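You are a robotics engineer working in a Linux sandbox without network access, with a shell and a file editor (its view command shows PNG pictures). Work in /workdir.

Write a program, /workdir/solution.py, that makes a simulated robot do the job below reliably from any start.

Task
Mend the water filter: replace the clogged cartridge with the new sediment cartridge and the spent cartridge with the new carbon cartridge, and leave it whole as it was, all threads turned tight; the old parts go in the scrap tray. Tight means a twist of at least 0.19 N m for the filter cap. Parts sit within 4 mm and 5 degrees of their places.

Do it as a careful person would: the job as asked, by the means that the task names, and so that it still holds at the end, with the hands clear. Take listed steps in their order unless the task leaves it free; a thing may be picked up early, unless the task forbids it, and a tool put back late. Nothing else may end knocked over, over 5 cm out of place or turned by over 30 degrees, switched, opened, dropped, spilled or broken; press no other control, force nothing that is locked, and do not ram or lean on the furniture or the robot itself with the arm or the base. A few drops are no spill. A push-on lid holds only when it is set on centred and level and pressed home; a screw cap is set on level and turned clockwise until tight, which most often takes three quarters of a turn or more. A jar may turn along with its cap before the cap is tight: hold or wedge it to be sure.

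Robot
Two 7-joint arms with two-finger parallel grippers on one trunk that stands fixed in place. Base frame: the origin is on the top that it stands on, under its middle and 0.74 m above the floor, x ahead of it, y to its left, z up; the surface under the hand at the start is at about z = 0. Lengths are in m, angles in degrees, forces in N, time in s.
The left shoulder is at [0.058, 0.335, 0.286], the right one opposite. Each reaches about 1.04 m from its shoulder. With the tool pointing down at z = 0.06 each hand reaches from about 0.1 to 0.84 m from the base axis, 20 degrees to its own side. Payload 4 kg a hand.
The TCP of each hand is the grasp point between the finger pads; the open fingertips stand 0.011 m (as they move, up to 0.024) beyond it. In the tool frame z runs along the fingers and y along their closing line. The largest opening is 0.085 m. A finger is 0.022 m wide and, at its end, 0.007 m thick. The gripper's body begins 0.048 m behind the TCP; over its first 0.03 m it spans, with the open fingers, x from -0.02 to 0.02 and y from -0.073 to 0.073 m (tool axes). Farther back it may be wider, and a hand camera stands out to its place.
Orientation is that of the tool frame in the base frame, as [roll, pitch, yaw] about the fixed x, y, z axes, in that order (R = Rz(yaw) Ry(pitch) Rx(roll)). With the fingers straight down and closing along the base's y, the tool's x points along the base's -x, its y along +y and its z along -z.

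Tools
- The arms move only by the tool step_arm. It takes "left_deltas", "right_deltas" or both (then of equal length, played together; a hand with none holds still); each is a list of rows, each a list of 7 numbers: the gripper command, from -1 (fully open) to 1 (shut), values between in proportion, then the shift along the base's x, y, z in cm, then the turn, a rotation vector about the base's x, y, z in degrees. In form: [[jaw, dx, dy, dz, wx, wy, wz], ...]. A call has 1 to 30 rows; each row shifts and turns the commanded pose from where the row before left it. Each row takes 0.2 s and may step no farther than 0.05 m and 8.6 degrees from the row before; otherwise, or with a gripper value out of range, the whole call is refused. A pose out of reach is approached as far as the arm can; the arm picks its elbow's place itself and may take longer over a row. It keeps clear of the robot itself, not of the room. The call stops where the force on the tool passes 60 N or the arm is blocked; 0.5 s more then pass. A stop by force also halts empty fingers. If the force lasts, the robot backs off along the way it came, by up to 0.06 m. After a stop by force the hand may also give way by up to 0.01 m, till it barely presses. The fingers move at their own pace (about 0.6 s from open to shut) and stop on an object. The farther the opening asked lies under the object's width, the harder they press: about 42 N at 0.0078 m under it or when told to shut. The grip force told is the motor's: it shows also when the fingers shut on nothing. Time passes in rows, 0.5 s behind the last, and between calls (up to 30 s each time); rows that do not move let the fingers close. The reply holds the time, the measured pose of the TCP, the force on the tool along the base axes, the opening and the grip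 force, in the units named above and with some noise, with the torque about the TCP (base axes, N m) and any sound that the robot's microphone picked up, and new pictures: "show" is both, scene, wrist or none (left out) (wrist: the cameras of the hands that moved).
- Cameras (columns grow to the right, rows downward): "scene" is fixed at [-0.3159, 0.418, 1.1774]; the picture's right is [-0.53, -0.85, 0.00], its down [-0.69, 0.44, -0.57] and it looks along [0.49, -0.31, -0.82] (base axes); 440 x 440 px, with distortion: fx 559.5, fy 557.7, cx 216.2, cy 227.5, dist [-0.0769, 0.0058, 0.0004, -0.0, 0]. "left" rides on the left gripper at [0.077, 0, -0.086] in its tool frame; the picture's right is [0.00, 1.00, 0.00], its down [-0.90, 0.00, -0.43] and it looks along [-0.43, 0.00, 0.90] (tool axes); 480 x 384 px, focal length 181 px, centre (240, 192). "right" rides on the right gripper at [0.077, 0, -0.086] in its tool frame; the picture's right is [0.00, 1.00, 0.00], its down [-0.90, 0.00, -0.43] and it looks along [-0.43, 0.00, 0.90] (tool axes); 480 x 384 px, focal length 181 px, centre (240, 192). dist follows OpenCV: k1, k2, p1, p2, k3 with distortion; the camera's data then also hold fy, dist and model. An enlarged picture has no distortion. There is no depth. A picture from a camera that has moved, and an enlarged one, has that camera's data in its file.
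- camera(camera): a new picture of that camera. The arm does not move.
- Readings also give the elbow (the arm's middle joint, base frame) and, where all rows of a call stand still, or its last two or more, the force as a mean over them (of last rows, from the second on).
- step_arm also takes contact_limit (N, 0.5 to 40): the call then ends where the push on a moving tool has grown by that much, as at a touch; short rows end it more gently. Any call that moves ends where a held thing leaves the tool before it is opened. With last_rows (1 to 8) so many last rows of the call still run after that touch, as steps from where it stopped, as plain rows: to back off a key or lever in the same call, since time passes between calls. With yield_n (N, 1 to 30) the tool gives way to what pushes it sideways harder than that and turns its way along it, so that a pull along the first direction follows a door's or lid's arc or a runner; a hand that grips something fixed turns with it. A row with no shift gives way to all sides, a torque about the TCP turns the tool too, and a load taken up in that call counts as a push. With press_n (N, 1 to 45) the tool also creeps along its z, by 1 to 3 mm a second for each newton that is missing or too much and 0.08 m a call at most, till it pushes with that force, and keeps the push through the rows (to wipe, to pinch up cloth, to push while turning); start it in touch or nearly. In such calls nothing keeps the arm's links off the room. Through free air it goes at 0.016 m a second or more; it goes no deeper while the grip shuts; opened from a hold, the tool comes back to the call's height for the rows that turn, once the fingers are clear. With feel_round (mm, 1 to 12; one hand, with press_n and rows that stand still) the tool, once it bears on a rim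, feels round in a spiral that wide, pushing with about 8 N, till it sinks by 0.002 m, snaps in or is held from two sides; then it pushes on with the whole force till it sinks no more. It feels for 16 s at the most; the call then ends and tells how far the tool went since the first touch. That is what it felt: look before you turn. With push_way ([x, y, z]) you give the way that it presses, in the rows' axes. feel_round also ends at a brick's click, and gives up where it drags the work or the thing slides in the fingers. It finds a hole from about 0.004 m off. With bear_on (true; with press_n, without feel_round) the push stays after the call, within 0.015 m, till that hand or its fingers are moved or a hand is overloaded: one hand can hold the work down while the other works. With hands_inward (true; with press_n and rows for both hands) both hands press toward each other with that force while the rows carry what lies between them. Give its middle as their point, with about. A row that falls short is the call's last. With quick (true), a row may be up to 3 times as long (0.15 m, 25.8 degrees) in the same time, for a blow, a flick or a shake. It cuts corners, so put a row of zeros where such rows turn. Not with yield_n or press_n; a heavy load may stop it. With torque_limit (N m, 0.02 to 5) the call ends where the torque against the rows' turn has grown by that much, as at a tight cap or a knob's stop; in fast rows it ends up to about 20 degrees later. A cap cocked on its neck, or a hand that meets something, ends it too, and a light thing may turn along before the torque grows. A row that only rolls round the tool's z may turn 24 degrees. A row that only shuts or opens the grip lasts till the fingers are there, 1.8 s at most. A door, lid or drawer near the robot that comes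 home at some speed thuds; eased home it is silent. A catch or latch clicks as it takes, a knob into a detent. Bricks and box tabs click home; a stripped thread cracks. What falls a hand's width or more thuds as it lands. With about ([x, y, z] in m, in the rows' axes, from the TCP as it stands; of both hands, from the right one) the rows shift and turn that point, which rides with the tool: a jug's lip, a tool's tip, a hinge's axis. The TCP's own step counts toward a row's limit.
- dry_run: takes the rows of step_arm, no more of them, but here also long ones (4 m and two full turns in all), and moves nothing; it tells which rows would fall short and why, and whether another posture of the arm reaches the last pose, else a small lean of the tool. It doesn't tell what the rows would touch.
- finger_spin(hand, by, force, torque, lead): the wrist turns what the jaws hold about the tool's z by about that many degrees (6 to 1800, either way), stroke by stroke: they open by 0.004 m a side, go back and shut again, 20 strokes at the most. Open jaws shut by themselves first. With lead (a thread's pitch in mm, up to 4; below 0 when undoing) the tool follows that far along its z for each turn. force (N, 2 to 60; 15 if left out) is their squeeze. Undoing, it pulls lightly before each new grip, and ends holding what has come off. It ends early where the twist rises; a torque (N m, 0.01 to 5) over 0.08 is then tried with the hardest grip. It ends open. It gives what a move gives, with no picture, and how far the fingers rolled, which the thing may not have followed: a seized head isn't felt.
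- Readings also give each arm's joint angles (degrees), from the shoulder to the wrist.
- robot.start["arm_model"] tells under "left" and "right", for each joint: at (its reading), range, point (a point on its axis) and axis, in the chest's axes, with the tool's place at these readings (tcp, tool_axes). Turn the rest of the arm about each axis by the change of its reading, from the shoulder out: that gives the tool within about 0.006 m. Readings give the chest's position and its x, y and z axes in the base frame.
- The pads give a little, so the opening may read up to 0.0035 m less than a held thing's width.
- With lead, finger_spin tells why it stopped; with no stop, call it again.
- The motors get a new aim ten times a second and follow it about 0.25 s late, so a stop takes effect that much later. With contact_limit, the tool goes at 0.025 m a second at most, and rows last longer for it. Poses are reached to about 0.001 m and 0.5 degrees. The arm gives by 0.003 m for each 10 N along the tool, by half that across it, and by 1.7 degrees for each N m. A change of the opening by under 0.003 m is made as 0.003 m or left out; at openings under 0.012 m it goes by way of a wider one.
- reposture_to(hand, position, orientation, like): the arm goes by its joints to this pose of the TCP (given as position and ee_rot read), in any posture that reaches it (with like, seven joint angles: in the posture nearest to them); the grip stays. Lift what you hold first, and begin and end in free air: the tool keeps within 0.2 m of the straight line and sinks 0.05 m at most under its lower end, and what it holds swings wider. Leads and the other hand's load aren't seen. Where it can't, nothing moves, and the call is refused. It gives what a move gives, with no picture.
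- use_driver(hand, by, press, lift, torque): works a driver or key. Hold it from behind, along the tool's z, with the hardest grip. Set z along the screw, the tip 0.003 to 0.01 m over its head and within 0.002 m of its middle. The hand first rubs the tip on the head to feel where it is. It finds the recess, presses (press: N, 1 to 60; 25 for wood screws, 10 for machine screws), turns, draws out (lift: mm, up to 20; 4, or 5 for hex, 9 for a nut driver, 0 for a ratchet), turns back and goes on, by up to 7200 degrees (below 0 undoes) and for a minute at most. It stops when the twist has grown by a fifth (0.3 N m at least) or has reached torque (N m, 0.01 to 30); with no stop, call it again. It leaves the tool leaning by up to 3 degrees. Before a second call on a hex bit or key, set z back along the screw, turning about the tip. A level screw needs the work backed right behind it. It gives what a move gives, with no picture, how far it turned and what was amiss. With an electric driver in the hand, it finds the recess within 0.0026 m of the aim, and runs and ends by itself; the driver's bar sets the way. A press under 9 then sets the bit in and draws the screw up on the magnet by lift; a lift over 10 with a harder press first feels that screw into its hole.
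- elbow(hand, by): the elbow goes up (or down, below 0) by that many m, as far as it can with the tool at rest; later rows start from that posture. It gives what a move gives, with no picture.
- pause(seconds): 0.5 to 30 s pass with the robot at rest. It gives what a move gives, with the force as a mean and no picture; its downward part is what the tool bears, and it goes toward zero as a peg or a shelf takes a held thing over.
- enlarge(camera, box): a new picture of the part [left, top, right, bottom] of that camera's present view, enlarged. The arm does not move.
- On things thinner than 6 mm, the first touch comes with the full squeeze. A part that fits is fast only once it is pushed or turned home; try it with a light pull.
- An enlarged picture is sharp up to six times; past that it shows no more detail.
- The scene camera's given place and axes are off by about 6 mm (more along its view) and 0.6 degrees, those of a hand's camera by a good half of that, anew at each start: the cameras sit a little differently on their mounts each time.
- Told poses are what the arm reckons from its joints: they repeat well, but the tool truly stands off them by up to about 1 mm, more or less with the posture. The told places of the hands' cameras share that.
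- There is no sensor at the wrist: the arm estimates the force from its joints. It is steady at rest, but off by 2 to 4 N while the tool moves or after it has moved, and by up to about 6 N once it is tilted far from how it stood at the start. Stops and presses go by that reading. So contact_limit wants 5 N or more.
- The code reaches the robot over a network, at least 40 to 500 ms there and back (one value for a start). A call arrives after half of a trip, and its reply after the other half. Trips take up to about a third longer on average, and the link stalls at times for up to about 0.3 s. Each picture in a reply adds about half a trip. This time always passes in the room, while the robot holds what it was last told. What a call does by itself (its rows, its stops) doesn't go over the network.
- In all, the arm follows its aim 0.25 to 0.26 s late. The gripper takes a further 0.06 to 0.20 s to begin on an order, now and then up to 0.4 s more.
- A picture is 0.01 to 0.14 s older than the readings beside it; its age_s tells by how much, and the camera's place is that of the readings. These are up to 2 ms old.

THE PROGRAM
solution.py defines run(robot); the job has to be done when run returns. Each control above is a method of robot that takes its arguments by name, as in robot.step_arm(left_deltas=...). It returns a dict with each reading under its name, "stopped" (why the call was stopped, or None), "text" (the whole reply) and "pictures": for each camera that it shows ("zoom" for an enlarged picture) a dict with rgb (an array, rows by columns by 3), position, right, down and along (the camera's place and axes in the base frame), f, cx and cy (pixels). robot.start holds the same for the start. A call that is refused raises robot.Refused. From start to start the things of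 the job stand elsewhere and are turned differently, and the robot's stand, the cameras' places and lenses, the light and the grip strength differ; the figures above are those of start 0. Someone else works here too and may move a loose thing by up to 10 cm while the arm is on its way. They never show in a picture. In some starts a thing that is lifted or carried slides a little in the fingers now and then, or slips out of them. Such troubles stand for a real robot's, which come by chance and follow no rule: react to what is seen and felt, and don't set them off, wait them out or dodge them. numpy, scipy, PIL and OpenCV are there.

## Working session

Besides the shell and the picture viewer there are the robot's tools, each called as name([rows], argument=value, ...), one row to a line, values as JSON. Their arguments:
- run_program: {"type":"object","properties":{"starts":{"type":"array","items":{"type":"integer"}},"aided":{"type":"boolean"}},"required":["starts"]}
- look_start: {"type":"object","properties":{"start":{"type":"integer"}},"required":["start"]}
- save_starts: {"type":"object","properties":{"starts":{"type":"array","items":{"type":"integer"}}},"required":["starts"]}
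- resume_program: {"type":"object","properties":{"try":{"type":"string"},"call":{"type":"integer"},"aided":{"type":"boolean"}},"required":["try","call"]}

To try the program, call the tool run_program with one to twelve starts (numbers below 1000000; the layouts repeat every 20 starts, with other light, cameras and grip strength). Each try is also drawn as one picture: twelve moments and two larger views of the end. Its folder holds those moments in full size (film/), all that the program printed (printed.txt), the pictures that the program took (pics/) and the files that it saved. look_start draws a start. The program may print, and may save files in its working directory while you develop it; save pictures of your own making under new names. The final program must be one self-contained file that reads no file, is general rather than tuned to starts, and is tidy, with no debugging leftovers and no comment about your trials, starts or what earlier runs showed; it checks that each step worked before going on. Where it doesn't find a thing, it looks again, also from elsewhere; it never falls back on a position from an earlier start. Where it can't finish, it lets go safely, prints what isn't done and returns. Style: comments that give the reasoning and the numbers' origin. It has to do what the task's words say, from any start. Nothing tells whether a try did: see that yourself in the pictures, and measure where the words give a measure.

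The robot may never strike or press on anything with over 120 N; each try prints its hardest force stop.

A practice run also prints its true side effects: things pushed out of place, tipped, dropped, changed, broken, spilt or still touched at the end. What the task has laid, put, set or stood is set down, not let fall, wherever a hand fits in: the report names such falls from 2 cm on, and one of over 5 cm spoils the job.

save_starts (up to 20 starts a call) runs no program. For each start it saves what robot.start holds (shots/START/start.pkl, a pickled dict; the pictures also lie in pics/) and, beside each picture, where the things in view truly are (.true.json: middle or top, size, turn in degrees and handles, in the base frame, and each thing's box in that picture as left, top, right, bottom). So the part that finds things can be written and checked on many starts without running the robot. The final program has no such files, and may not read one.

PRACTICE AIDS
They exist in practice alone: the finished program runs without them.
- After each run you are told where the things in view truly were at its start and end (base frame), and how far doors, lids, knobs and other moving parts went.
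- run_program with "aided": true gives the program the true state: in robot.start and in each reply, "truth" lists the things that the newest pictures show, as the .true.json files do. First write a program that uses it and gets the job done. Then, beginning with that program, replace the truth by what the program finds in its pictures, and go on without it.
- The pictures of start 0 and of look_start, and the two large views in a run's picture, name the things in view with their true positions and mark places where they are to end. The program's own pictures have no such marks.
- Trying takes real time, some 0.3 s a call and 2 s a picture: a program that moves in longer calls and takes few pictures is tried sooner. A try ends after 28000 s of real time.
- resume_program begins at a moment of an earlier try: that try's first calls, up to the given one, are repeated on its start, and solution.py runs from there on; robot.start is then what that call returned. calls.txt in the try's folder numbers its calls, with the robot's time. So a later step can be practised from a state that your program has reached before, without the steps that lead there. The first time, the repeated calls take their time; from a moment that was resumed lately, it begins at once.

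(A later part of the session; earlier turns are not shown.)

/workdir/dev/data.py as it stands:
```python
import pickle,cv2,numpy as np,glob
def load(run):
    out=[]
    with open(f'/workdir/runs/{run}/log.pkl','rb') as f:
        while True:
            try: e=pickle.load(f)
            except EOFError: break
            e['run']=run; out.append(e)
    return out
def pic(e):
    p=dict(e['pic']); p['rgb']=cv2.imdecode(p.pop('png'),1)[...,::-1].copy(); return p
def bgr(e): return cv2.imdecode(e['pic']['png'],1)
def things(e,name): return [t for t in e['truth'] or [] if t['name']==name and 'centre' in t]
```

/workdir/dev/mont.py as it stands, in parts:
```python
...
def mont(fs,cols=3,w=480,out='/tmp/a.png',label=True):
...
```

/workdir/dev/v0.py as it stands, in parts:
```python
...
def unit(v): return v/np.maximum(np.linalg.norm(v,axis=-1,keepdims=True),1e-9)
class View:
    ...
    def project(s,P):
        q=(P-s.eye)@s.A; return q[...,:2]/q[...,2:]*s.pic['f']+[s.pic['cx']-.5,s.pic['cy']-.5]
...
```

View /tmp/a.png

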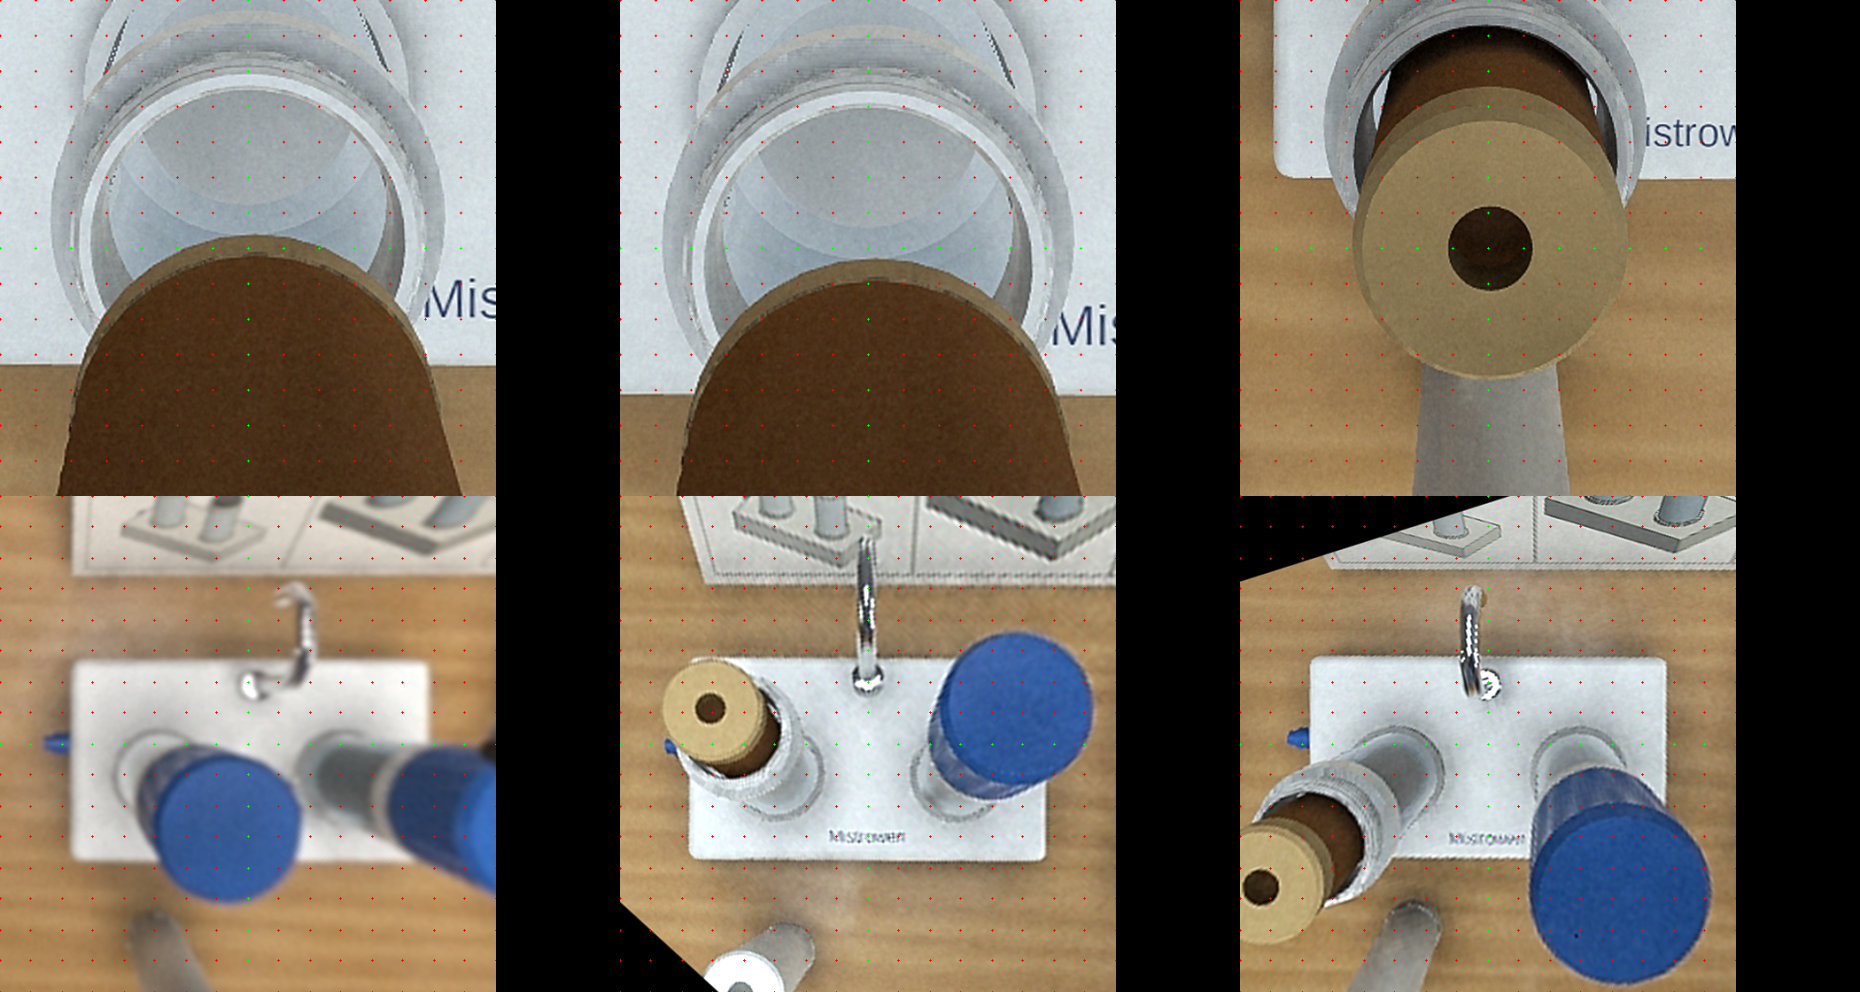

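```bash
cd /workdir
cat > dev/t3.py <<'E'
import sys; sys.path.insert(0,'dev')
from data import *; from v0 import *
np.set_printoptions(precision=2,suppress=True,linewidth=150)
M=pickle.load(open('dev/mounts.pkl','rb'))
S={}
for run in ['010_start%d'%i for i in (1,4,5,6)]:
  for e in load(run):
    if e['zoom'] or e['cam']=='scene' or not e['tag'].startswith(('survey','put','high','far','over','parked','calib')): continue
    v=View(pic(e),M[run,e['cam']]); im=v.rgb; r,g,b=np.moveaxis(im,2,0)
    w=(r-b)/(r+b+1); k=(r-g)/(r+g+1); m=(w>.2)&(w<.6)&(k>.07)&(k<.25)&(r>50); wood=np.median(im[m],0)
    S.setdefault(('wood','abs'),[]).append([*np.log(wood[[0,2]]/wood[1]),wood.sum()/3])
    for t in e['truth']:
        if 'cartridge' not in t['name'] and 'cap' not in t['name']: continue
        c=np.array(t['centre']); hh=t['size'][2]/2; rr=t['size'][0]/2
        if t['tilt']>3 or 0.07<c[2]<0.12 and 'cap' not in t['name']: continue
        n=unit((v.eye-c)*[1,1,0]); s=np.cross(UP,n)
        for nm,P in(('body',c+rr*n),('end',c+hh*UP+.65*rr*s),('hole',c+hh*UP)):
            if nm=='body' and np.hypot(*(v.eye-c)[:2])<.06: continue
            u=v.project(P)
            if not(3<u[0]<476 and 3<u[1]<222) or (P-v.eye)@v.A[:,2]<0: continue
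            col=im[int(u[1]+.5),int(u[0]+.5)]+4
            S.setdefault((t['name'],nm),[]).append([*np.log(col[[0,2]]/col[1]),col.sum()/wood.sum()])
for k,v in S.items(): print(k,len(v),'r/g',np.percentile(v,[10,50,90],axis=0)[:,0],'b/g',np.percentile(v,[10,50,90],axis=0)[:,1],'lum',np.percentile(v,[10,50,90],axis=0)[:,2])
W=[]
for s in range(20):
    st=pickle.load(open(f'shots/{s}/start.pkl','rb'))
    for c,p in st['pictures'].items():
        im=cv2.GaussianBlur(p['rgb'].astype(np.float32),(0,0),1); r,g,b=np.moveaxis(im,2,0)
        w=(r-b)/(r+b+1); k=(r-g)/(r+g+1); m=(w>.2)&(w<.6)&(k>.07)&(k<.25)&(r>50); wood=np.median(im[m],0); W.append([*np.log(wood[[0,2]]/wood[1]),wood.mean()])
print(np.percentile(W,[0,10,50,90,100],axis=0))
E
python3 dev/t3.py
```

```text
('wood', 'abs') 90 r/g [0.21 0.26 0.3 ] b/g [-0.51 -0.46 -0.39] lum [ 95.72 117.94 134.98]
('sediment cartridge', 'body') 31 r/g [0.05 0.11 0.17] b/g [-0.22 -0.15 -0.09] lum [0.86 1.15 1.28]
('sediment cartridge', 'end') 22 r/g [0.   0.01 0.06] b/g [-0.08 -0.06 -0.01] lum [1.56 1.8  2.07]
('sediment cartridge', 'hole') 21 r/g [0.01 0.04 0.07] b/g [-0.13 -0.1  -0.03] lum [0.7  0.89 1.15]
('carbon cartridge', 'body') 42 r/g [0.05 0.12 0.2 ] b/g [-0.22 -0.14 -0.07] lum [0.2  0.25 0.28]
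('carbon cartridge', 'end') 28 r/g [-0.93 -0.82 -0.68] b/g [-0.59 -0.53 -0.45] lum [0.62 0.75 0.87]
('carbon cartridge', 'hole') 26 r/g [-1.3  -0.35 -0.03] b/g [-0.8  -0.35 -0.15] lum [0.12 0.21 0.27]
('filter cap', 'body') 101 r/g [-0.36 -0.18  0.01] b/g [0.13 0.28 0.41] lum [0.41 0.55 0.76]
('filter cap', 'end') 91 r/g [-0.64 -0.5  -0.37] b/g [0.37 0.45 0.54] lum [0.65 0.86 1.07]
('filter cap', 'hole') 91 r/g [-0.64 -0.51 -0.36] b/g [0.38 0.45 0.54] lum [0.63 0.86 1.07]
('clogged cartridge', 'body') 12 r/g [0.55 0.59 0.67] b/g [-0.72 -0.65 -0.55] lum [0.33 0.36 0.43]
('clogged cartridge', 'end') 8 r/g [0.12 0.17 0.21] b/g [-0.43 -0.41 -0.34] lum [1.06 1.12 1.13]
('clogged cartridge', 'hole') 8 r/g [0.35 0.39 0.48] b/g [-0.7  -0.62 -0.49] lum [0.25 0.28 0.3 ]
('spent cartridge', 'body') 4 r/g [0.14 0.21 0.26] b/g [-0.23 -0.18 -0.14] lum [0.38 0.4  0.42]
('spent cartridge', 'end') 4 r/g [-0.15 -0.1  -0.07] b/g [-0.3  -0.28 -0.22] lum [0.9  0.91 0.93]
('spent cartridge', 'hole') 4 r/g [-0.04  0.02  0.07] b/g [-0.19 -0.17 -0.07] lum [0.31 0.31 0.33]
[[  0.19  -0.55  88.6 ]
 [  0.21  -0.5  102.15]
 [  0.26  -0.44 117.06]
 [  0.3   -0.39 132.84]
 [  0.33  -0.31 138.89]]
```

```bash
cd /workdir && ls -la . dev runs | head -80
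```

```text
.:
total 52
drwxr-xr-x  7 agent agent  4096 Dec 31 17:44 .
drwxr-xr-x 22 root  root   4096 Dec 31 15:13 ..
drwxr-xr-x  2 agent agent  4096 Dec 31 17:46 dev
-rw-r--r--  1 agent agent   382 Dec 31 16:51 list.py
drwxr-xr-x  2 agent agent  4096 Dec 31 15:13 pics
drwxr-xr-x 16 agent agent  4096 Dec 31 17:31 runs
drwxr-xr-x 22 agent agent  4096 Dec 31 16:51 shots
-rw-r--r--  1 agent agent 13767 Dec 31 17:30 solution.py
drwxr-xr-x  3 agent agent  4096 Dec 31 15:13 start0

dev:
total 96
drwxr-xr-x 2 agent agent 4096 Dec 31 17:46 .
drwxr-xr-x 7 agent agent 4096 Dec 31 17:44 ..
-rw-r--r-- 1 agent agent  506 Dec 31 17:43 data.py
-rw-r--r-- 1 agent agent  799 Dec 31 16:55 e1.py
-rw-r--r-- 1 agent agent  980 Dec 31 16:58 e2.py
-rw-r--r-- 1 agent agent 1225 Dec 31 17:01 e3.py
-rw-r--r-- 1 agent agent 1025 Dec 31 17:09 e4.py
-rw-r--r-- 1 agent agent 1655 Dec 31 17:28 e5.py
-rw-r--r-- 1 agent agent 1645 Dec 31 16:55 lib0.py
-rw-r--r-- 1 agent agent 4332 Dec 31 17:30 lib1.py
-rw-r--r-- 1 agent agent  791 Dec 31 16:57 mont.py
-rw-r--r-- 1 agent agent 1207 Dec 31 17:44 mounts.pkl
-rw-r--r-- 1 agent agent 9865 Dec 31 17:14 p1.py
-rw-r--r-- 1 agent agent 8487 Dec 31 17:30 p2.py
-rw-r--r-- 1 agent agent  948 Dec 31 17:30 rec.py
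-rw-r--r-- 1 agent agent 1382 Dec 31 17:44 t1.py
-rw-r--r-- 1 agent agent 1167 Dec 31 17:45 t2.py
-rw-r--r-- 1 agent agent 1948 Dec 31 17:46 t3.py
-rw-r--r-- 1 agent agent 2076 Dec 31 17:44 v0.py

runs:
total 64
drwxr-xr-x 16 agent agent 4096 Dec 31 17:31 .
drwxr-xr-x  7 agent agent 4096 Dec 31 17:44 ..
drwxr-xr-x  4 agent agent 4096 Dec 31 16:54 002_start16
drwxr-xr-x  4 agent agent 4096 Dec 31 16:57 003_start16
drwxr-xr-x  4 agent agent 4096 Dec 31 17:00 004_start16
drwxr-xr-x  4 agent agent 4096 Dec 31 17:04 005_start16
drwxr-xr-x  4 agent agent 4096 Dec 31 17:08 006_start16
drwxr-xr-x  4 agent agent 4096 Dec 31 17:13 007_start16
drwxr-xr-x  4 agent agent 4096 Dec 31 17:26 008_start0
drwxr-xr-x  4 agent agent 4096 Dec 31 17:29 009_start0
drwxr-xr-x  4 agent agent 4096 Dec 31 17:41 010_start1
drwxr-xr-x  4 agent agent 4096 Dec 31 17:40 010_start2
drwxr-xr-x  4 agent agent 4096 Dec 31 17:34 010_start3
drwxr-xr-x  4 agent agent 4096 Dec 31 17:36 010_start4
drwxr-xr-x  4 agent agent 4096 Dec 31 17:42 010_start5
drwxr-xr-x  4 agent agent 4096 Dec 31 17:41 010_start6
```

```bash
cd /workdir && cat dev/lib1.py dev/rec.py dev/data.py dev/mont.py
```

```text
import numpy as np
from scipy.spatial.transform import Rotation as Rot
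np.set_printoptions(precision=4,suppress=True,linewidth=160)
EZ=np.array([0,0,1.])
R0=np.diag([-1.,1,-1])
def rv(v): return Rot.from_rotvec(v).as_matrix()
def pose(yaw,lean=0): return rv(EZ*np.radians(yaw))@rv([0,np.radians(lean),0])@R0
def split(R):
    z=R[:,2]; ax=np.cross(-EZ,z); s=np.linalg.norm(ax)
    sw=ax/s*np.arctan2(s,-z[2]) if s>1e-9 else np.zeros(3)
    F=rv(-sw)@R@R0
    yaw=np.arctan2(F[1,0],F[0,0])
    return yaw,rv(-EZ*yaw)@sw
def join(yaw,sw): return rv(EZ*yaw)@rv(sw)@R0
def wrap(a): return (a+180)%360-180
KNOWN=('stopped','text','time_s','truth','pictures','chest')
class Arm:
    def __init__(s,robot,side,st):
        s.robot=robot;s.side=side;s.st=st;s.jaw=-1;s.sg=1 if side=='left' else -1
        s.S=np.array([0.058,0.335*s.sg,0.286]); s.sync()
    def sync(s): s.cp=s.p; s.cR=s.R
    def g(s,k): return s.st['r'][s.side+'_'+k]
    @property
    def p(s): return np.array(s.g('position'))
    @property
    def R(s): return Rot.from_euler('xyz',s.g('ee_rot'),degrees=True).as_matrix()
    def show(s,tag=''):
        r=s.st['r'];k=s.side
        ex={a:b for a,b in r.items() if not a.startswith(KNOWN+('left','right'))}
        print(k[0],tag,'t',r['time_s'],r[k+'_position'],r[k+'_ee_rot'],'F',r[k+'_wrist_force'],'Tz',r[k+'_ft_torque'][2],'op',r[k+'_opening'],r[k+'_grasp_force'],'j',np.round(r[k+'_joint angles']).astype(int).tolist(),(r['stopped'] or '')[:90],ex or '')
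    def posture(s,p,R):
        W=p-0.3095*R[:,2]; d=np.linalg.norm(W-s.S); u=(W-s.S)/d
        a,b=0.4208,0.3146
        l=(a*a-b*b+d*d)/(2*d); h=np.sqrt(max(a*a-l*l,0)); up=EZ-u*u[2]; up/=np.linalg.norm(up)
        f=(W-(s.S+u*l+up*h))/b
        return d,np.degrees(np.arccos(np.clip(f@R[:,2],-1,1))),np.degrees(np.arctan2(f@R[:,1],f@R[:,0])),np.hypot(*(W-s.S)[:2])
    def ok(s,p,R):
        d,j6,rho,h=s.posture(p,R)
        return 0.265<d<0.70 and 15<j6<110 and abs(rho)<135 and h>0.14
    def rows(s,rows,**kw):
        r=s.robot.step_arm(**{s.side+'_deltas':[[float(v) for v in x] for x in rows]},**kw); s.st['r']=r
        if r['stopped'] and 'on the row' in r['stopped']: s.cp=np.array([*s.cp[:2],s.p[2]])
        elif r['stopped']: s.sync()
        else:
            for x in rows: s.cp=s.cp+np.array(x[1:4])/100; s.cR=rv(np.radians(x[4:7]))@s.cR
            if 'press_n' in kw: s.cp[2]=s.p[2]-0.0003*kw['press_n']
            elif s.jaw<0 and len(rows)>3: s.cp=s.cp+0.3*(s.p-s.cp)
        if r['stopped'] and 'as much as was asked' not in r['stopped'] and 'torque grew' not in r['stopped']: s.show('STOP'); print(r['stopped'])
        elif any(not a.startswith(KNOWN+('left','right')) for a in r): s.show('EXTRA')
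        return r
    def call(s,name,**kw):
        r=getattr(s.robot,name)(hand=s.side,**kw); s.st['r']=r; s.sync(); return r
    def move(s,p=None,R=None,jaw=None,step=0.03,tag=None,settle=1,turn=None,**kw):
        if jaw is not None: s.jaw=jaw
        p=s.cp if p is None else np.array(p,float); R=s.cR if R is None else R
        y0,s0=split(s.cR); y1,s1=split(R)
        dy=wrap(np.degrees(y1-y0))
        if turn is None:
            def rhos(dy):
                t=np.linspace(0,1,25)
                r=np.unwrap([s.posture(s.cp+(p-s.cp)*a,join(y0+np.radians(dy)*a,s0+(s1-s0)*a))[2] for a in t],period=360)
                j=s.g('joint angles')[6]*-s.sg
                return abs(r[-1]+360*round((j-r[0])/360))
            dy=min((dy,dy-360,dy+360),key=rhos) if abs(dy)>3 or np.linalg.norm(p-s.cp)>0.1 else dy
        n=int(max(1,np.ceil(np.linalg.norm(p-s.cp)/step),np.ceil((abs(dy)+np.degrees(np.linalg.norm(s1-s0)))/8)))
        Rs=[join(y0+np.radians(dy)*a,s0+(s1-s0)*a) for a in np.linspace(0,1,n+1)]
        rows=[[s.jaw,*((p-s.cp)*100/n),*Rot.from_matrix(B@A.T).as_rotvec(degrees=True)] for A,B in zip(Rs,Rs[1:])]+[[s.jaw,0,0,0,0,0,0]]*settle
        while rows:
            r=s.rows(rows[:30],**kw); rows=rows[30:]
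            if r['stopped']: break
        if tag: s.show(tag); 
        if not r['stopped'] and np.linalg.norm(s.p-p)>0.003: s.show('SHORT %s'%p)
        return r
    def grip(s,jaw):
        s.jaw=jaw; return s.rows([[jaw,0,0,0,0,0,0]])
    def az(s,p): return np.degrees(np.arctan2(p[1]-s.S[1],p[0]-s.S[0]))
def things(r,name): return [t for t in r['truth'] if t['name']==name and 'centre' in t]
import pickle as _pk, cv2 as _cv
class Rec:
    """development only: logs every picture with truth and readings"""
    def __init__(s,robot):
        s.r=robot; s.start=robot.start; s.Refused=robot.Refused; s.tag='start'; s.n=0; s.last=robot.start
        s.f=open('log.pkl','wb'); s.put(robot.start,'start')
    def put(s,r,name):
        if 'left_position' in r: s.last=r
        for k,p in r.get('pictures',{}).items():
            q=dict(p); q['rgb']=None; 
            q['png']=_cv.imencode('.webp',p['rgb'][...,::-1],[_cv.IMWRITE_WEBP_QUALITY,101])[1]
            _pk.dump(dict(n=s.n,tag=s.tag,cam=k if k!='zoom' else s.cam,zoom=k=='zoom',pic=q,truth=r.get('truth'),read={a:b for a,b in s.last.items() if a not in('pictures','text','truth','arm_model')}),s.f)
        s.f.flush()
    def __getattr__(s,name):
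        def f(**kw):
            s.cam=kw.get('camera'); r=getattr(s.r,name)(**kw); s.n+=1; s.put(r,name); return r
        return f
import pickle,cv2,numpy as np,glob
def load(run):
    out=[]
    with open(f'/workdir/runs/{run}/log.pkl','rb') as f:
        while True:
            try: e=pickle.load(f)
            except EOFError: break
            e['run']=run; out.append(e)
    return out
def pic(e):
    p=dict(e['pic']); p['rgb']=cv2.imdecode(p.pop('png'),1)[...,::-1].copy(); return p
def bgr(e): return cv2.imdecode(e['pic']['png'],1)
def things(e,name): return [t for t in e['truth'] or [] if t['name']==name and 'centre' in t]
import sys,cv2,numpy as np,glob
def mont(fs,cols=3,w=480,out='/tmp/a.png',label=True):
    ims=[]
    for f in fs:
        im=cv2.imread(f) if isinstance(f,str) else f.copy()
        h=int(w*0.8); s=min(w/im.shape[1],h/im.shape[0]); im=cv2.resize(im,None,fx=s,fy=s,interpolation=cv2.INTER_AREA if s<1 else cv2.INTER_CUBIC)
        c=np.zeros((h,w,3),np.uint8); c[:im.shape[0],:im.shape[1]]=im[:h,:w]
        if label and isinstance(f,str): cv2.putText(c,'/'.join(x for x in f.split('/') if x not in('runs','pics'))[-34:],(2,12),0,0.42,(0,255,255),1)
        ims.append(c)
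    while len(ims)%cols: ims.append(ims[0]*0)
    cv2.imwrite(out,np.vstack([np.hstack(ims[i:i+cols]) for i in range(0,len(ims),cols)]))
if __name__=='__main__':
    mont(sys.argv[3:],int(sys.argv[1]),int(sys.argv[2]))
```

```bash
cd /workdir && cat dev/p2.py
```

```text
def run(robot):
    robot=Rec(robot)
    st={'r':robot.start}
    L=Arm(robot,'left',st);R=Arm(robot,'right',st)
    def zoom(a,P,half,tag):
        robot.tag=tag
        c=a.p+a.R@np.array([0.077,0,-0.086]); q=a.R.T@(np.array(P)-c)
        d=q@[-0.43,0,0.903]; u=240+181.3*q[1]/d; v=192+181.3*(q@[-0.903,0,-0.43])/d
        h=int(np.clip(181.3*half/d/4,8,48))*4; w=h*5//4
        u=int(np.clip(u,w,480-w)); v=int(np.clip(v,h,384-h))
        return robot.enlarge(camera=a.side,box=[u-w,v-h,u+w,v+h])
    def see(arm,name,near=None,tag='',quiet=False):
        robot.tag=tag+':'+name
        r=robot.camera(camera=arm.side); ts=things(r,name)
        if not ts: ts=things(robot.camera(camera='scene'),name)
        if not ts: print('not seen',name); return None
        t=ts[0] if near is None else min(ts,key=lambda t:np.linalg.norm(np.array(t['centre'][:2])-near[:2]))
        if not quiet: print('   see',tag,name,t['centre'],t['yaw'],t['tilt'],'rel',((np.array(t['centre'])-arm.p)*1000).round(1))
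        return np.array(t['centre'])
    H=sorted([np.array(t['centre']) for t in things(robot.start,'filter cap')],key=lambda c:-c[1])
    def park(a):
        a.move([a.cp[0],a.cp[1],max(a.cp[2],0.3)],jaw=-1,step=0.045,settle=0); p=np.array([0.36,0.5*a.sg,0.38]); a.move(p,pose(a.az(p)+180),step=0.045,settle=0)
    class Lost(Exception): pass
    def chk(a,name):
        if a.st['r']['stopped'] or a.g('opening')<0.03:
            print('LOST',name); a.show(); robot.pause(seconds=2)
            a.move([a.cp[0],a.cp[1],0.36],jaw=-1); see(a,name,a.p,'lost'); robot.camera(camera='scene'); raise Lost
    def lift(a,z,name):
        a.move([a.cp[0],a.cp[1],z],step=0.025); chk(a,name)
    def job():
        park(R)
        L.move([0.27,0.2,0.41],pose(90),step=0.045); robot.tag='survey'; robot.camera(camera='left'); robot.camera(camera='right'); robot.camera(camera='scene')
        L.move([0.33,0.25,0.41],pose(180),step=0.045); r=robot.camera(camera='left')
        others=[np.array(things(r,n)[0]['centre']) for n in('sediment cartridge','carbon cartridge') if things(r,n)]
        spots=[]
        mid=(H[0]+H[1])/2
        for a,h in((L,H[0]),(R,H[1])):
            az=a.az(h)
            for ph,z in((280,0.27),(160,0.21),(40,0.21)):
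                a.move([h[0],h[1],z],pose(az+ph),step=0.045)
                h[:]=see(a,'filter cap',h,'calib',ph!=40); zoom(a,h+[0,0,0.01],0.05,'calibzoom')
            z=0.152
            a.move([h[0],h[1],z],jaw=-0.8)
            for k in range(6):
                a.jaw=1
                a.rows([[1,0,0,0,0,0,0]]+[[1,0,0,0.3*23.5/360,0,0,23.5]]*12)
                if k>=3:
                    a.move(a.cp+[0,0,0.004],step=0.002,contact_limit=7,tag='pulltest')
                    if not a.st['r']['stopped']: break
                a.jaw=-0.7; a.rows([[-0.7,0,0,0,0,0,0]]+[[-0.7,0,0,0,0,0,-23.5]]*12)
            a.move(a.cp+[0,0,0.045],step=0.01); chk(a,'filter cap')
            lift(a,0.24,'filter cap')
            see(a,'filter cap',a.p,'held'); zoom(a,a.p,0.05,'heldcap')
            best=None
            for x in np.arange(0.1,0.45,0.02):
                for y in np.arange(-0.6,0.6,0.02):
                    p=np.array([x,y,0.03]); 
                    if np.hypot(x,y)<0.17 or x>mid[0]+0.04: continue
                    if abs(x-mid[0])<0.14 and abs(y-mid[1])<0.22: continue
                    if abs(x-mid[0]+0.01)<0.16 and abs(y-mid[1]+0.29)<0.17: continue
                    if any(np.hypot(*(p-o)[:2])<0.14 for o in others+spots): continue
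                    Rr=pose(a.az(p)+180)
                    if not a.ok(p,Rr): continue
                    c=np.hypot(*(p-h)[:2])
                    if best is None or c<best[0]: best=(c,p,Rr)
            _,p,Rr=best; spots.append(p)
            a.move([p[0],p[1],0.24],Rr); chk(a,'filter cap')
            see(a,'filter cap',a.p,'carried')
            a.move([p[0],p[1],0.045],Rr); chk(a,'filter cap')
            a.move([p[0],p[1],0.02],step=0.004,contact_limit=6)
            a.grip(-1); a.move([p[0],p[1],0.12]); see(a,'filter cap',a.p,'parked')
            if a is L: park(a)
        tray=np.array(things(robot.start,'scrap tray')[0]['centre'])
        for h,name,dy in((H[0],'clogged cartridge',-0.045),(H[1],'spent cartridge',0.045)):
            a=R
            a.move([a.cp[0],a.cp[1],0.26],step=0.045,settle=0)
            a.move([h[0],h[1],0.22],pose(180),step=0.045)
            h[:]=see(a,name,tag='over'); zoom(a,h+[0,0,0.045],0.045,'old')
            a.move([h[0],h[1],0.161],jaw=-0.5); a.grip(1)
            a.move(a.cp+[0,0,0.006],step=0.003,contact_limit=12,tag='pull')
            lift(a,0.32,name); see(a,name,tag='held'); zoom(a,h+[0,0,0.03],0.045,'housing')
            p=tray+[0.05,dy,0]; a.move([p[0],p[1],0.32],pose(180)); chk(a,name); see(a,name,tag='carried')
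            t=see(a,'scrap tray'); tray=tray if t is None else t;p=tray+[0.05,dy,0]
            a.move([p[0],p[1],0.145]); chk(a,name); a.move([p[0],p[1],0.10],step=0.004,contact_limit=6)
            a.grip(-0.6); a.move([p[0],p[1],0.26]); see(a,name,tag='put')
        park(R)
        for h,name in((H[0],'sediment cartridge'),(H[1],'carbon cartridge')):
            c=see(L,name,tag='far')
            def plan(c):
                for lean in(0,15,25,35):
                    for a in(L,R):
                        for d in(180,150,210,120,240,90,270):
                            Rr=pose(a.az(c)+d,-lean); p=np.array([c[0],c[1],0.122-lean*0.0001])
                            if a.ok(p,Rr) and a.ok(p+[0,0,0.2],Rr): return a,p,Rr,lean
            a,p,Rr,lean=plan(c); print('plan',a.side,p,lean)
            if a is R: park(L)
            a.move([a.cp[0],a.cp[1],max(0.3,a.cp[2])],step=0.045,settle=0)
            a.move([p[0],p[1],0.3],Rr,step=0.045,jaw=-1); see(a,name,tag='high'); a.move([p[0],p[1],0.19],Rr)
            c2=see(a,name,tag='over'); zoom(a,c2+[0,0,0.03],0.06,'new')
            if np.linalg.norm(c2-c)>0.004:
                print('MOVED',c2-c); a.move(a.cp+[0,0,0.1]); a2,p,Rr,lean=plan(c2)
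                if a2 is not a: park(a); a=a2
                a.move([p[0],p[1],0.3],Rr,step=0.04);a.move([p[0],p[1],0.2],Rr)
            a.move(p,jaw=-1); see(a,name,tag='at'); a.grip(1)
            lift(a,0.32,name); see(a,name,tag='held')
            a.move([h[0],h[1],0.32],pose(a.az(h)+180,-lean)); chk(a,name); c=see(a,name,tag='carried'); zoom(a,a.p-[0,0,0.04],0.07,'heldnew')
            off=c-a.p; 
            a.move([h[0]-off[0],h[1]-off[1],0.27]); zoom(a,h+[0,0,0.035],0.045,'mouth')
            a.move(a.cp*[1,1,0]+[0,0,0.15],step=0.005,contact_limit=8,tag='in')
            a.grip(-0.5); a.move(a.cp+[0,0,0.06]); see(a,name,tag='in'); zoom(a,h+[0,0,0.045],0.045,'inserted')
            if a is R: park(a)
        for a,h,p in((L,H[0],spots[0]),(R,H[1],spots[1])):
            a.move([a.cp[0],a.cp[1],max(0.27,a.cp[2])],step=0.045,settle=0)
            a.move([p[0],p[1],0.27],pose(a.az(p)+180),step=0.045,jaw=-1); a.move([p[0],p[1],0.1],step=0.045)
            c=see(a,'filter cap',p,'over'); zoom(a,c,0.06,'capontable')
            a.move([c[0],c[1],0.029]); a.grip(1)
            lift(a,0.24,'filter cap'); az=a.az(h)
            a.move([h[0],h[1],0.24],pose(az+320)); chk(a,'filter cap'); c=see(a,'filter cap',a.p,'carried'); zoom(a,a.p-[0,0,0.03],0.06,'capover')
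            a.move([h[0],h[1],0.175],step=0.01); a.move([h[0],h[1],0.15],step=0.004,contact_limit=6,tag='set')
            for k in range(6):
                if k<3: r=a.rows([[1,0,0,0,0,0,0]]+[[1,0,0,0,0,0,-20]]*14,press_n=5,torque_limit=0.8)
                else:
                    r=a.rows([[1,0,0,0,0,0,0]]+[[1,0,0,0,0,0,-20]]*9,press_n=5,torque_limit=0.8)
                    for i in range(22):
                        r=a.rows([[1,0,0,-0.3*5/360,0,0,-5]]) ; robot.tag='tight'
                        if i>6:
                            q=robot.camera(camera=a.side) if i>10 else None
                            print('      ',1020+5*i+5,a.g('ft_torque')[2],q and [(t['centre'],t['yaw']) for t in things(q,'water filter')],q and min(things(q,'filter cap'),key=lambda t:abs(t['centre'][1]-h[1]))['yaw'])
                        if i>=14: break
                    break
                a.show(f'turn {k}')
                if r['stopped']: break
                a.jaw=-0.7; a.rows([[-0.7,0,0,0.15,0,0,0]]+[[-0.7,0,0,0,0,0,20]]*14); a.jaw=1
            a.grip(-1); a.move(a.cp+[0,0,0.06]); see(a,'filter cap',h,'done'); zoom(a,h,0.05,'closed'); park(a)
    try: job()
    except Lost: pass
```

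```bash
cd /workdir && cat dev/v0.py dev/t1.py
```

```text
import numpy as np, cv2
from scipy.spatial.transform import Rotation
UP=np.array([0,0,1.])
def turn(v): return Rotation.from_rotvec(v).as_matrix()
def unit(v): return v/np.maximum(np.linalg.norm(v,axis=-1,keepdims=True),1e-9)
class View:
    def __init__(s,pic,mount=np.zeros(6)):
        s.pic=pic; s.rgb=cv2.GaussianBlur(pic['rgb'].astype(np.float32),(0,0),1.0); s.set(mount)
    def set(s,m):
        A=np.array([s.pic[k] for k in('right','down','along')]).T
        s.eye=s.pic['position']+A@m[:3]; s.A=A@turn(m[3:])
    def project(s,P):
        q=(P-s.eye)@s.A; return q[...,:2]/q[...,2:]*s.pic['f']+[s.pic['cx']-.5,s.pic['cy']-.5]
    def at(s,uv,z):
        d=s.A@[(uv[0]+.5-s.pic['cx'])/s.pic['f'],(uv[1]+.5-s.pic['cy'])/s.pic['f'],1]; return s.eye+d*(z-s.eye[2])/d[2]
def ring(eye,c,a,r,h,arc,n=40):
    w=eye-c; w=w-a*(w@a); rho=np.linalg.norm(w); nn=w/rho; sd=np.cross(a,nn); t=np.arccos(min(1,r/rho))
    th={'near':np.linspace(-t,t,n)*.95,'far':np.linspace(t+.05,2*np.pi-t-.05,n),'all':np.linspace(0,2*np.pi,n,endpoint=False)}[arc][:,None]
    e=np.cos(th)*nn+np.sin(th)*sd
    return c+h*a+r*e,np.cross(a,e)
def sides(eye,c,a,r,h0,h1,n=12):
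    w=eye-c; w=w-a*(w@a); rho=np.linalg.norm(w); nn=w/rho; sd=np.cross(a,nn); t=np.arccos(min(1,r/rho))
    hs=np.linspace(h0,h1,n)[:,None]
    return np.vstack([c+hs*a+r*(np.cos(t)*nn+g*np.sin(t)*sd) for g in(1,-1)]),np.vstack([np.tile(-g*a,(n,1)) for g in(1,-1)])
def edges(v,P,T,reach,blue):
    uv=v.project(P); t=unit(v.project(P+1e-4*T)-uv); n=np.stack([t[:,1],-t[:,0]],1)
    k=np.arange(-reach-1,reach+1.5,.5); q=(uv[:,None]+k[:,None]*n[:,None]).astype(np.float32)
    pr=cv2.remap(v.rgb,q[...,0],q[...,1],cv2.INTER_LINEAR,borderMode=cv2.BORDER_REPLICATE)
    if blue: pr=(pr[...,2:]-pr[...,:1])
    g=np.linalg.norm(pr[:,4:]-pr[:,:-4],axis=2); k=k[2:-2]
    i=np.clip(g.argmax(1),1,len(k)-2); j=np.arange(len(i)); a,b,c=g[j,i-1],g[j,i],g[j,i+1]
    d=k[i]+.5*np.clip(.5*(a-c)/np.minimum(a-2*b+c,-1e-6),-1,1)
    H,W=v.rgb.shape[:2]; ok=(uv>4).all(1)&(uv[:,0]<W-5)&(uv[:,1]<H-5)
    return uv+d[:,None]*n,n,b*ok
import sys; sys.path.insert(0,'dev')
from data import *; from v0 import *; from mont import mont
from scipy.optimize import least_squares
np.set_printoptions(precision=2,suppress=True,linewidth=150)
M={}
for run in ['010_start%d'%i for i in range(1,7)]:
  D=load(run)
  for cam in('left','right'):
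    E=[e for e in D if e['tag']=='calibzoom' and e['cam']==cam]
    i=D.index(E[0]); tr=min(things(D[i-1],'filter cap'),key=lambda t:abs(t['centre'][1]-E[0]['read'][cam+'_position'][1]))
    V=[View(pic(e)) for e in E]; c0=np.array(tr['centre'])
    x=np.zeros(12); sig=np.array([4,4,4,8,8,8,20,20,.05,1,2,2])*1e-3
    def model(v,x):
        c=c0+x[6:9]; r=.029+x[9]
        L=[ring(v.eye,c,UP,r,.02+x[10],'far'),ring(v.eye,c,UP,r,-.023+x[11],'near',20),sides(v.eye,c,UP,r,-.02,.018,6)]
        return np.vstack([l[0] for l in L]),np.vstack([l[1] for l in L])
    for reach in(30,20,8,4,3):
        obs=[]
        for v in V: v.set(x[:6]); obs.append(edges(v,*model(v,x),reach,True))
        def res(x):
            o=[]
            for v,(q,n,w) in zip(V,obs): v.set(x[:6]); o.append(((v.project(model(v,x)[0])-q)*n).sum(1)*np.minimum(w/15,1))
            return np.concatenate(o+[x/sig*1.])
        r=least_squares(res,x,x_scale=1e-3,loss='soft_l1'); x=r.x
    print(run,cam,x*1000,'rms',np.median(abs(r.fun)).round(2)); M[run,cam]=x[:6]
pickle.dump(M,open('dev/mounts.pkl','wb'))
```

```bash
cd /workdir && cat > /tmp/s.py <<'E'
import sys; sys.path.insert(0,'dev')
from data import *; from mont import mont
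D=load('010_start1')
print([(i,e['tag'],e['cam'][0],int(e['zoom'])) for i,e in enumerate(D)])
sel=[e for e in D if e['tag'] in('start','survey')]
mont([bgr(e) for e in sel][:8],4,480)
E
python3 /tmp/s.py
```

```text
[(0, 'start', 's', 0), (1, 'start', 'r', 0), (2, 'start', 'l', 0), (3, 'survey', 'l', 0), (4, 'survey', 'r', 0), (5, 'survey', 's', 0), (6, 'survey', 'l', 0), (7, 'calib:filter cap', 'l', 0), (8, 'calibzoom', 'l', 1), (9, 'calib:filter cap', 'l', 0), (10, 'calibzoom', 'l', 1), (11, 'calib:filter cap', 'l', 0), (12, 'calibzoom', 'l', 1), (13, 'held:filter cap', 'l', 0), (14, 'heldcap', 'l', 1), (15, 'carried:filter cap', 'l', 0), (16, 'parked:filter cap', 'l', 0), (17, 'calib:filter cap', 'r', 0), (18, 'calibzoom', 'r', 1), (19, 'calib:filter cap', 'r', 0), (20, 'calibzoom', 'r', 1), (21, 'calib:filter cap', 'r', 0), (22, 'calibzoom', 'r', 1), (23, 'held:filter cap', 'r', 0), (24, 'heldcap', 'r', 1), (25, 'carried:filter cap', 'r', 0), (26, 'parked:filter cap', 'r', 0), (27, 'over:clogged cartridge', 'r', 0), (28, 'old', 'r', 1), (29, 'held:clogged cartridge', 'r', 0), (30, 'housing', 'r', 1), (31, 'carried:clogged cartridge', 'r', 0), (32, ':scrap tray', 'r', 0), (33, 'put:clogged cartridge', 'r', 0), (34, 'over:spent cartridge', 'r', 0), (35, 'old', 'r', 1), (36, 'held:spent cartridge', 'r', 0), (37, 'housing', 'r', 1), (38, 'carried:spent cartridge', 'r', 0), (39, ':scrap tray', 'r', 0), (40, 'put:spent cartridge', 'r', 0), (41, 'far:sediment cartridge', 'l', 0), (42, 'high:sediment cartridge', 'l', 0), (43, 'over:sediment cartridge', 'l', 0), (44, 'new', 'l', 1), (45, 'at:sediment cartridge', 'l', 0), (46, 'held:sediment cartridge', 'l', 0), (47, 'carried:sediment cartridge', 'l', 0), (48, 'heldnew', 'l', 1), (49, 'mouth', 'l', 1), (50, 'in:sediment cartridge',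 'l', 0), (51, 'inserted', 'l', 1), (52, 'far:carbon cartridge', 'l', 0), (53, 'high:carbon cartridge', 'l', 0), (54, 'over:carbon cartridge', 'l', 0), (55, 'new', 'l', 1), (56, 'at:carbon cartridge', 'l', 0), (57, 'held:carbon cartridge', 'l', 0), (58, 'carried:carbon cartridge', 'l', 0), (59, 'heldnew', 'l', 1), (60, 'mouth', 'l', 1), (61, 'in:carbon cartridge', 'l', 0), (62, 'inserted', 'l', 1), (63, 'over:filter cap', 'l', 0), (64, 'capontable', 'l', 1), (65, 'carried:filter cap', 'l', 0), (66, 'capover', 'l', 1), (67, 'tight', 'l', 0), (68, 'tight', 'l', 0), (69, 'tight', 'l', 0), (70, 'tight', 'l', 0), (71, 'done:filter cap', 'l', 0), (72, 'closed', 'l', 1), (73, 'over:filter cap', 'r', 0), (74, 'capontable', 'r', 1), (75, 'carried:filter cap', 'r', 0), (76, 'capover', 'r', 1), (77, 'tight', 'r', 0), (78, 'tight', 'r', 0), (79, 'tight', 'r', 0), (80, 'tight', 'r', 0), (81, 'done:filter cap', 'r', 0), (82, 'closed', 'r', 1)]
```

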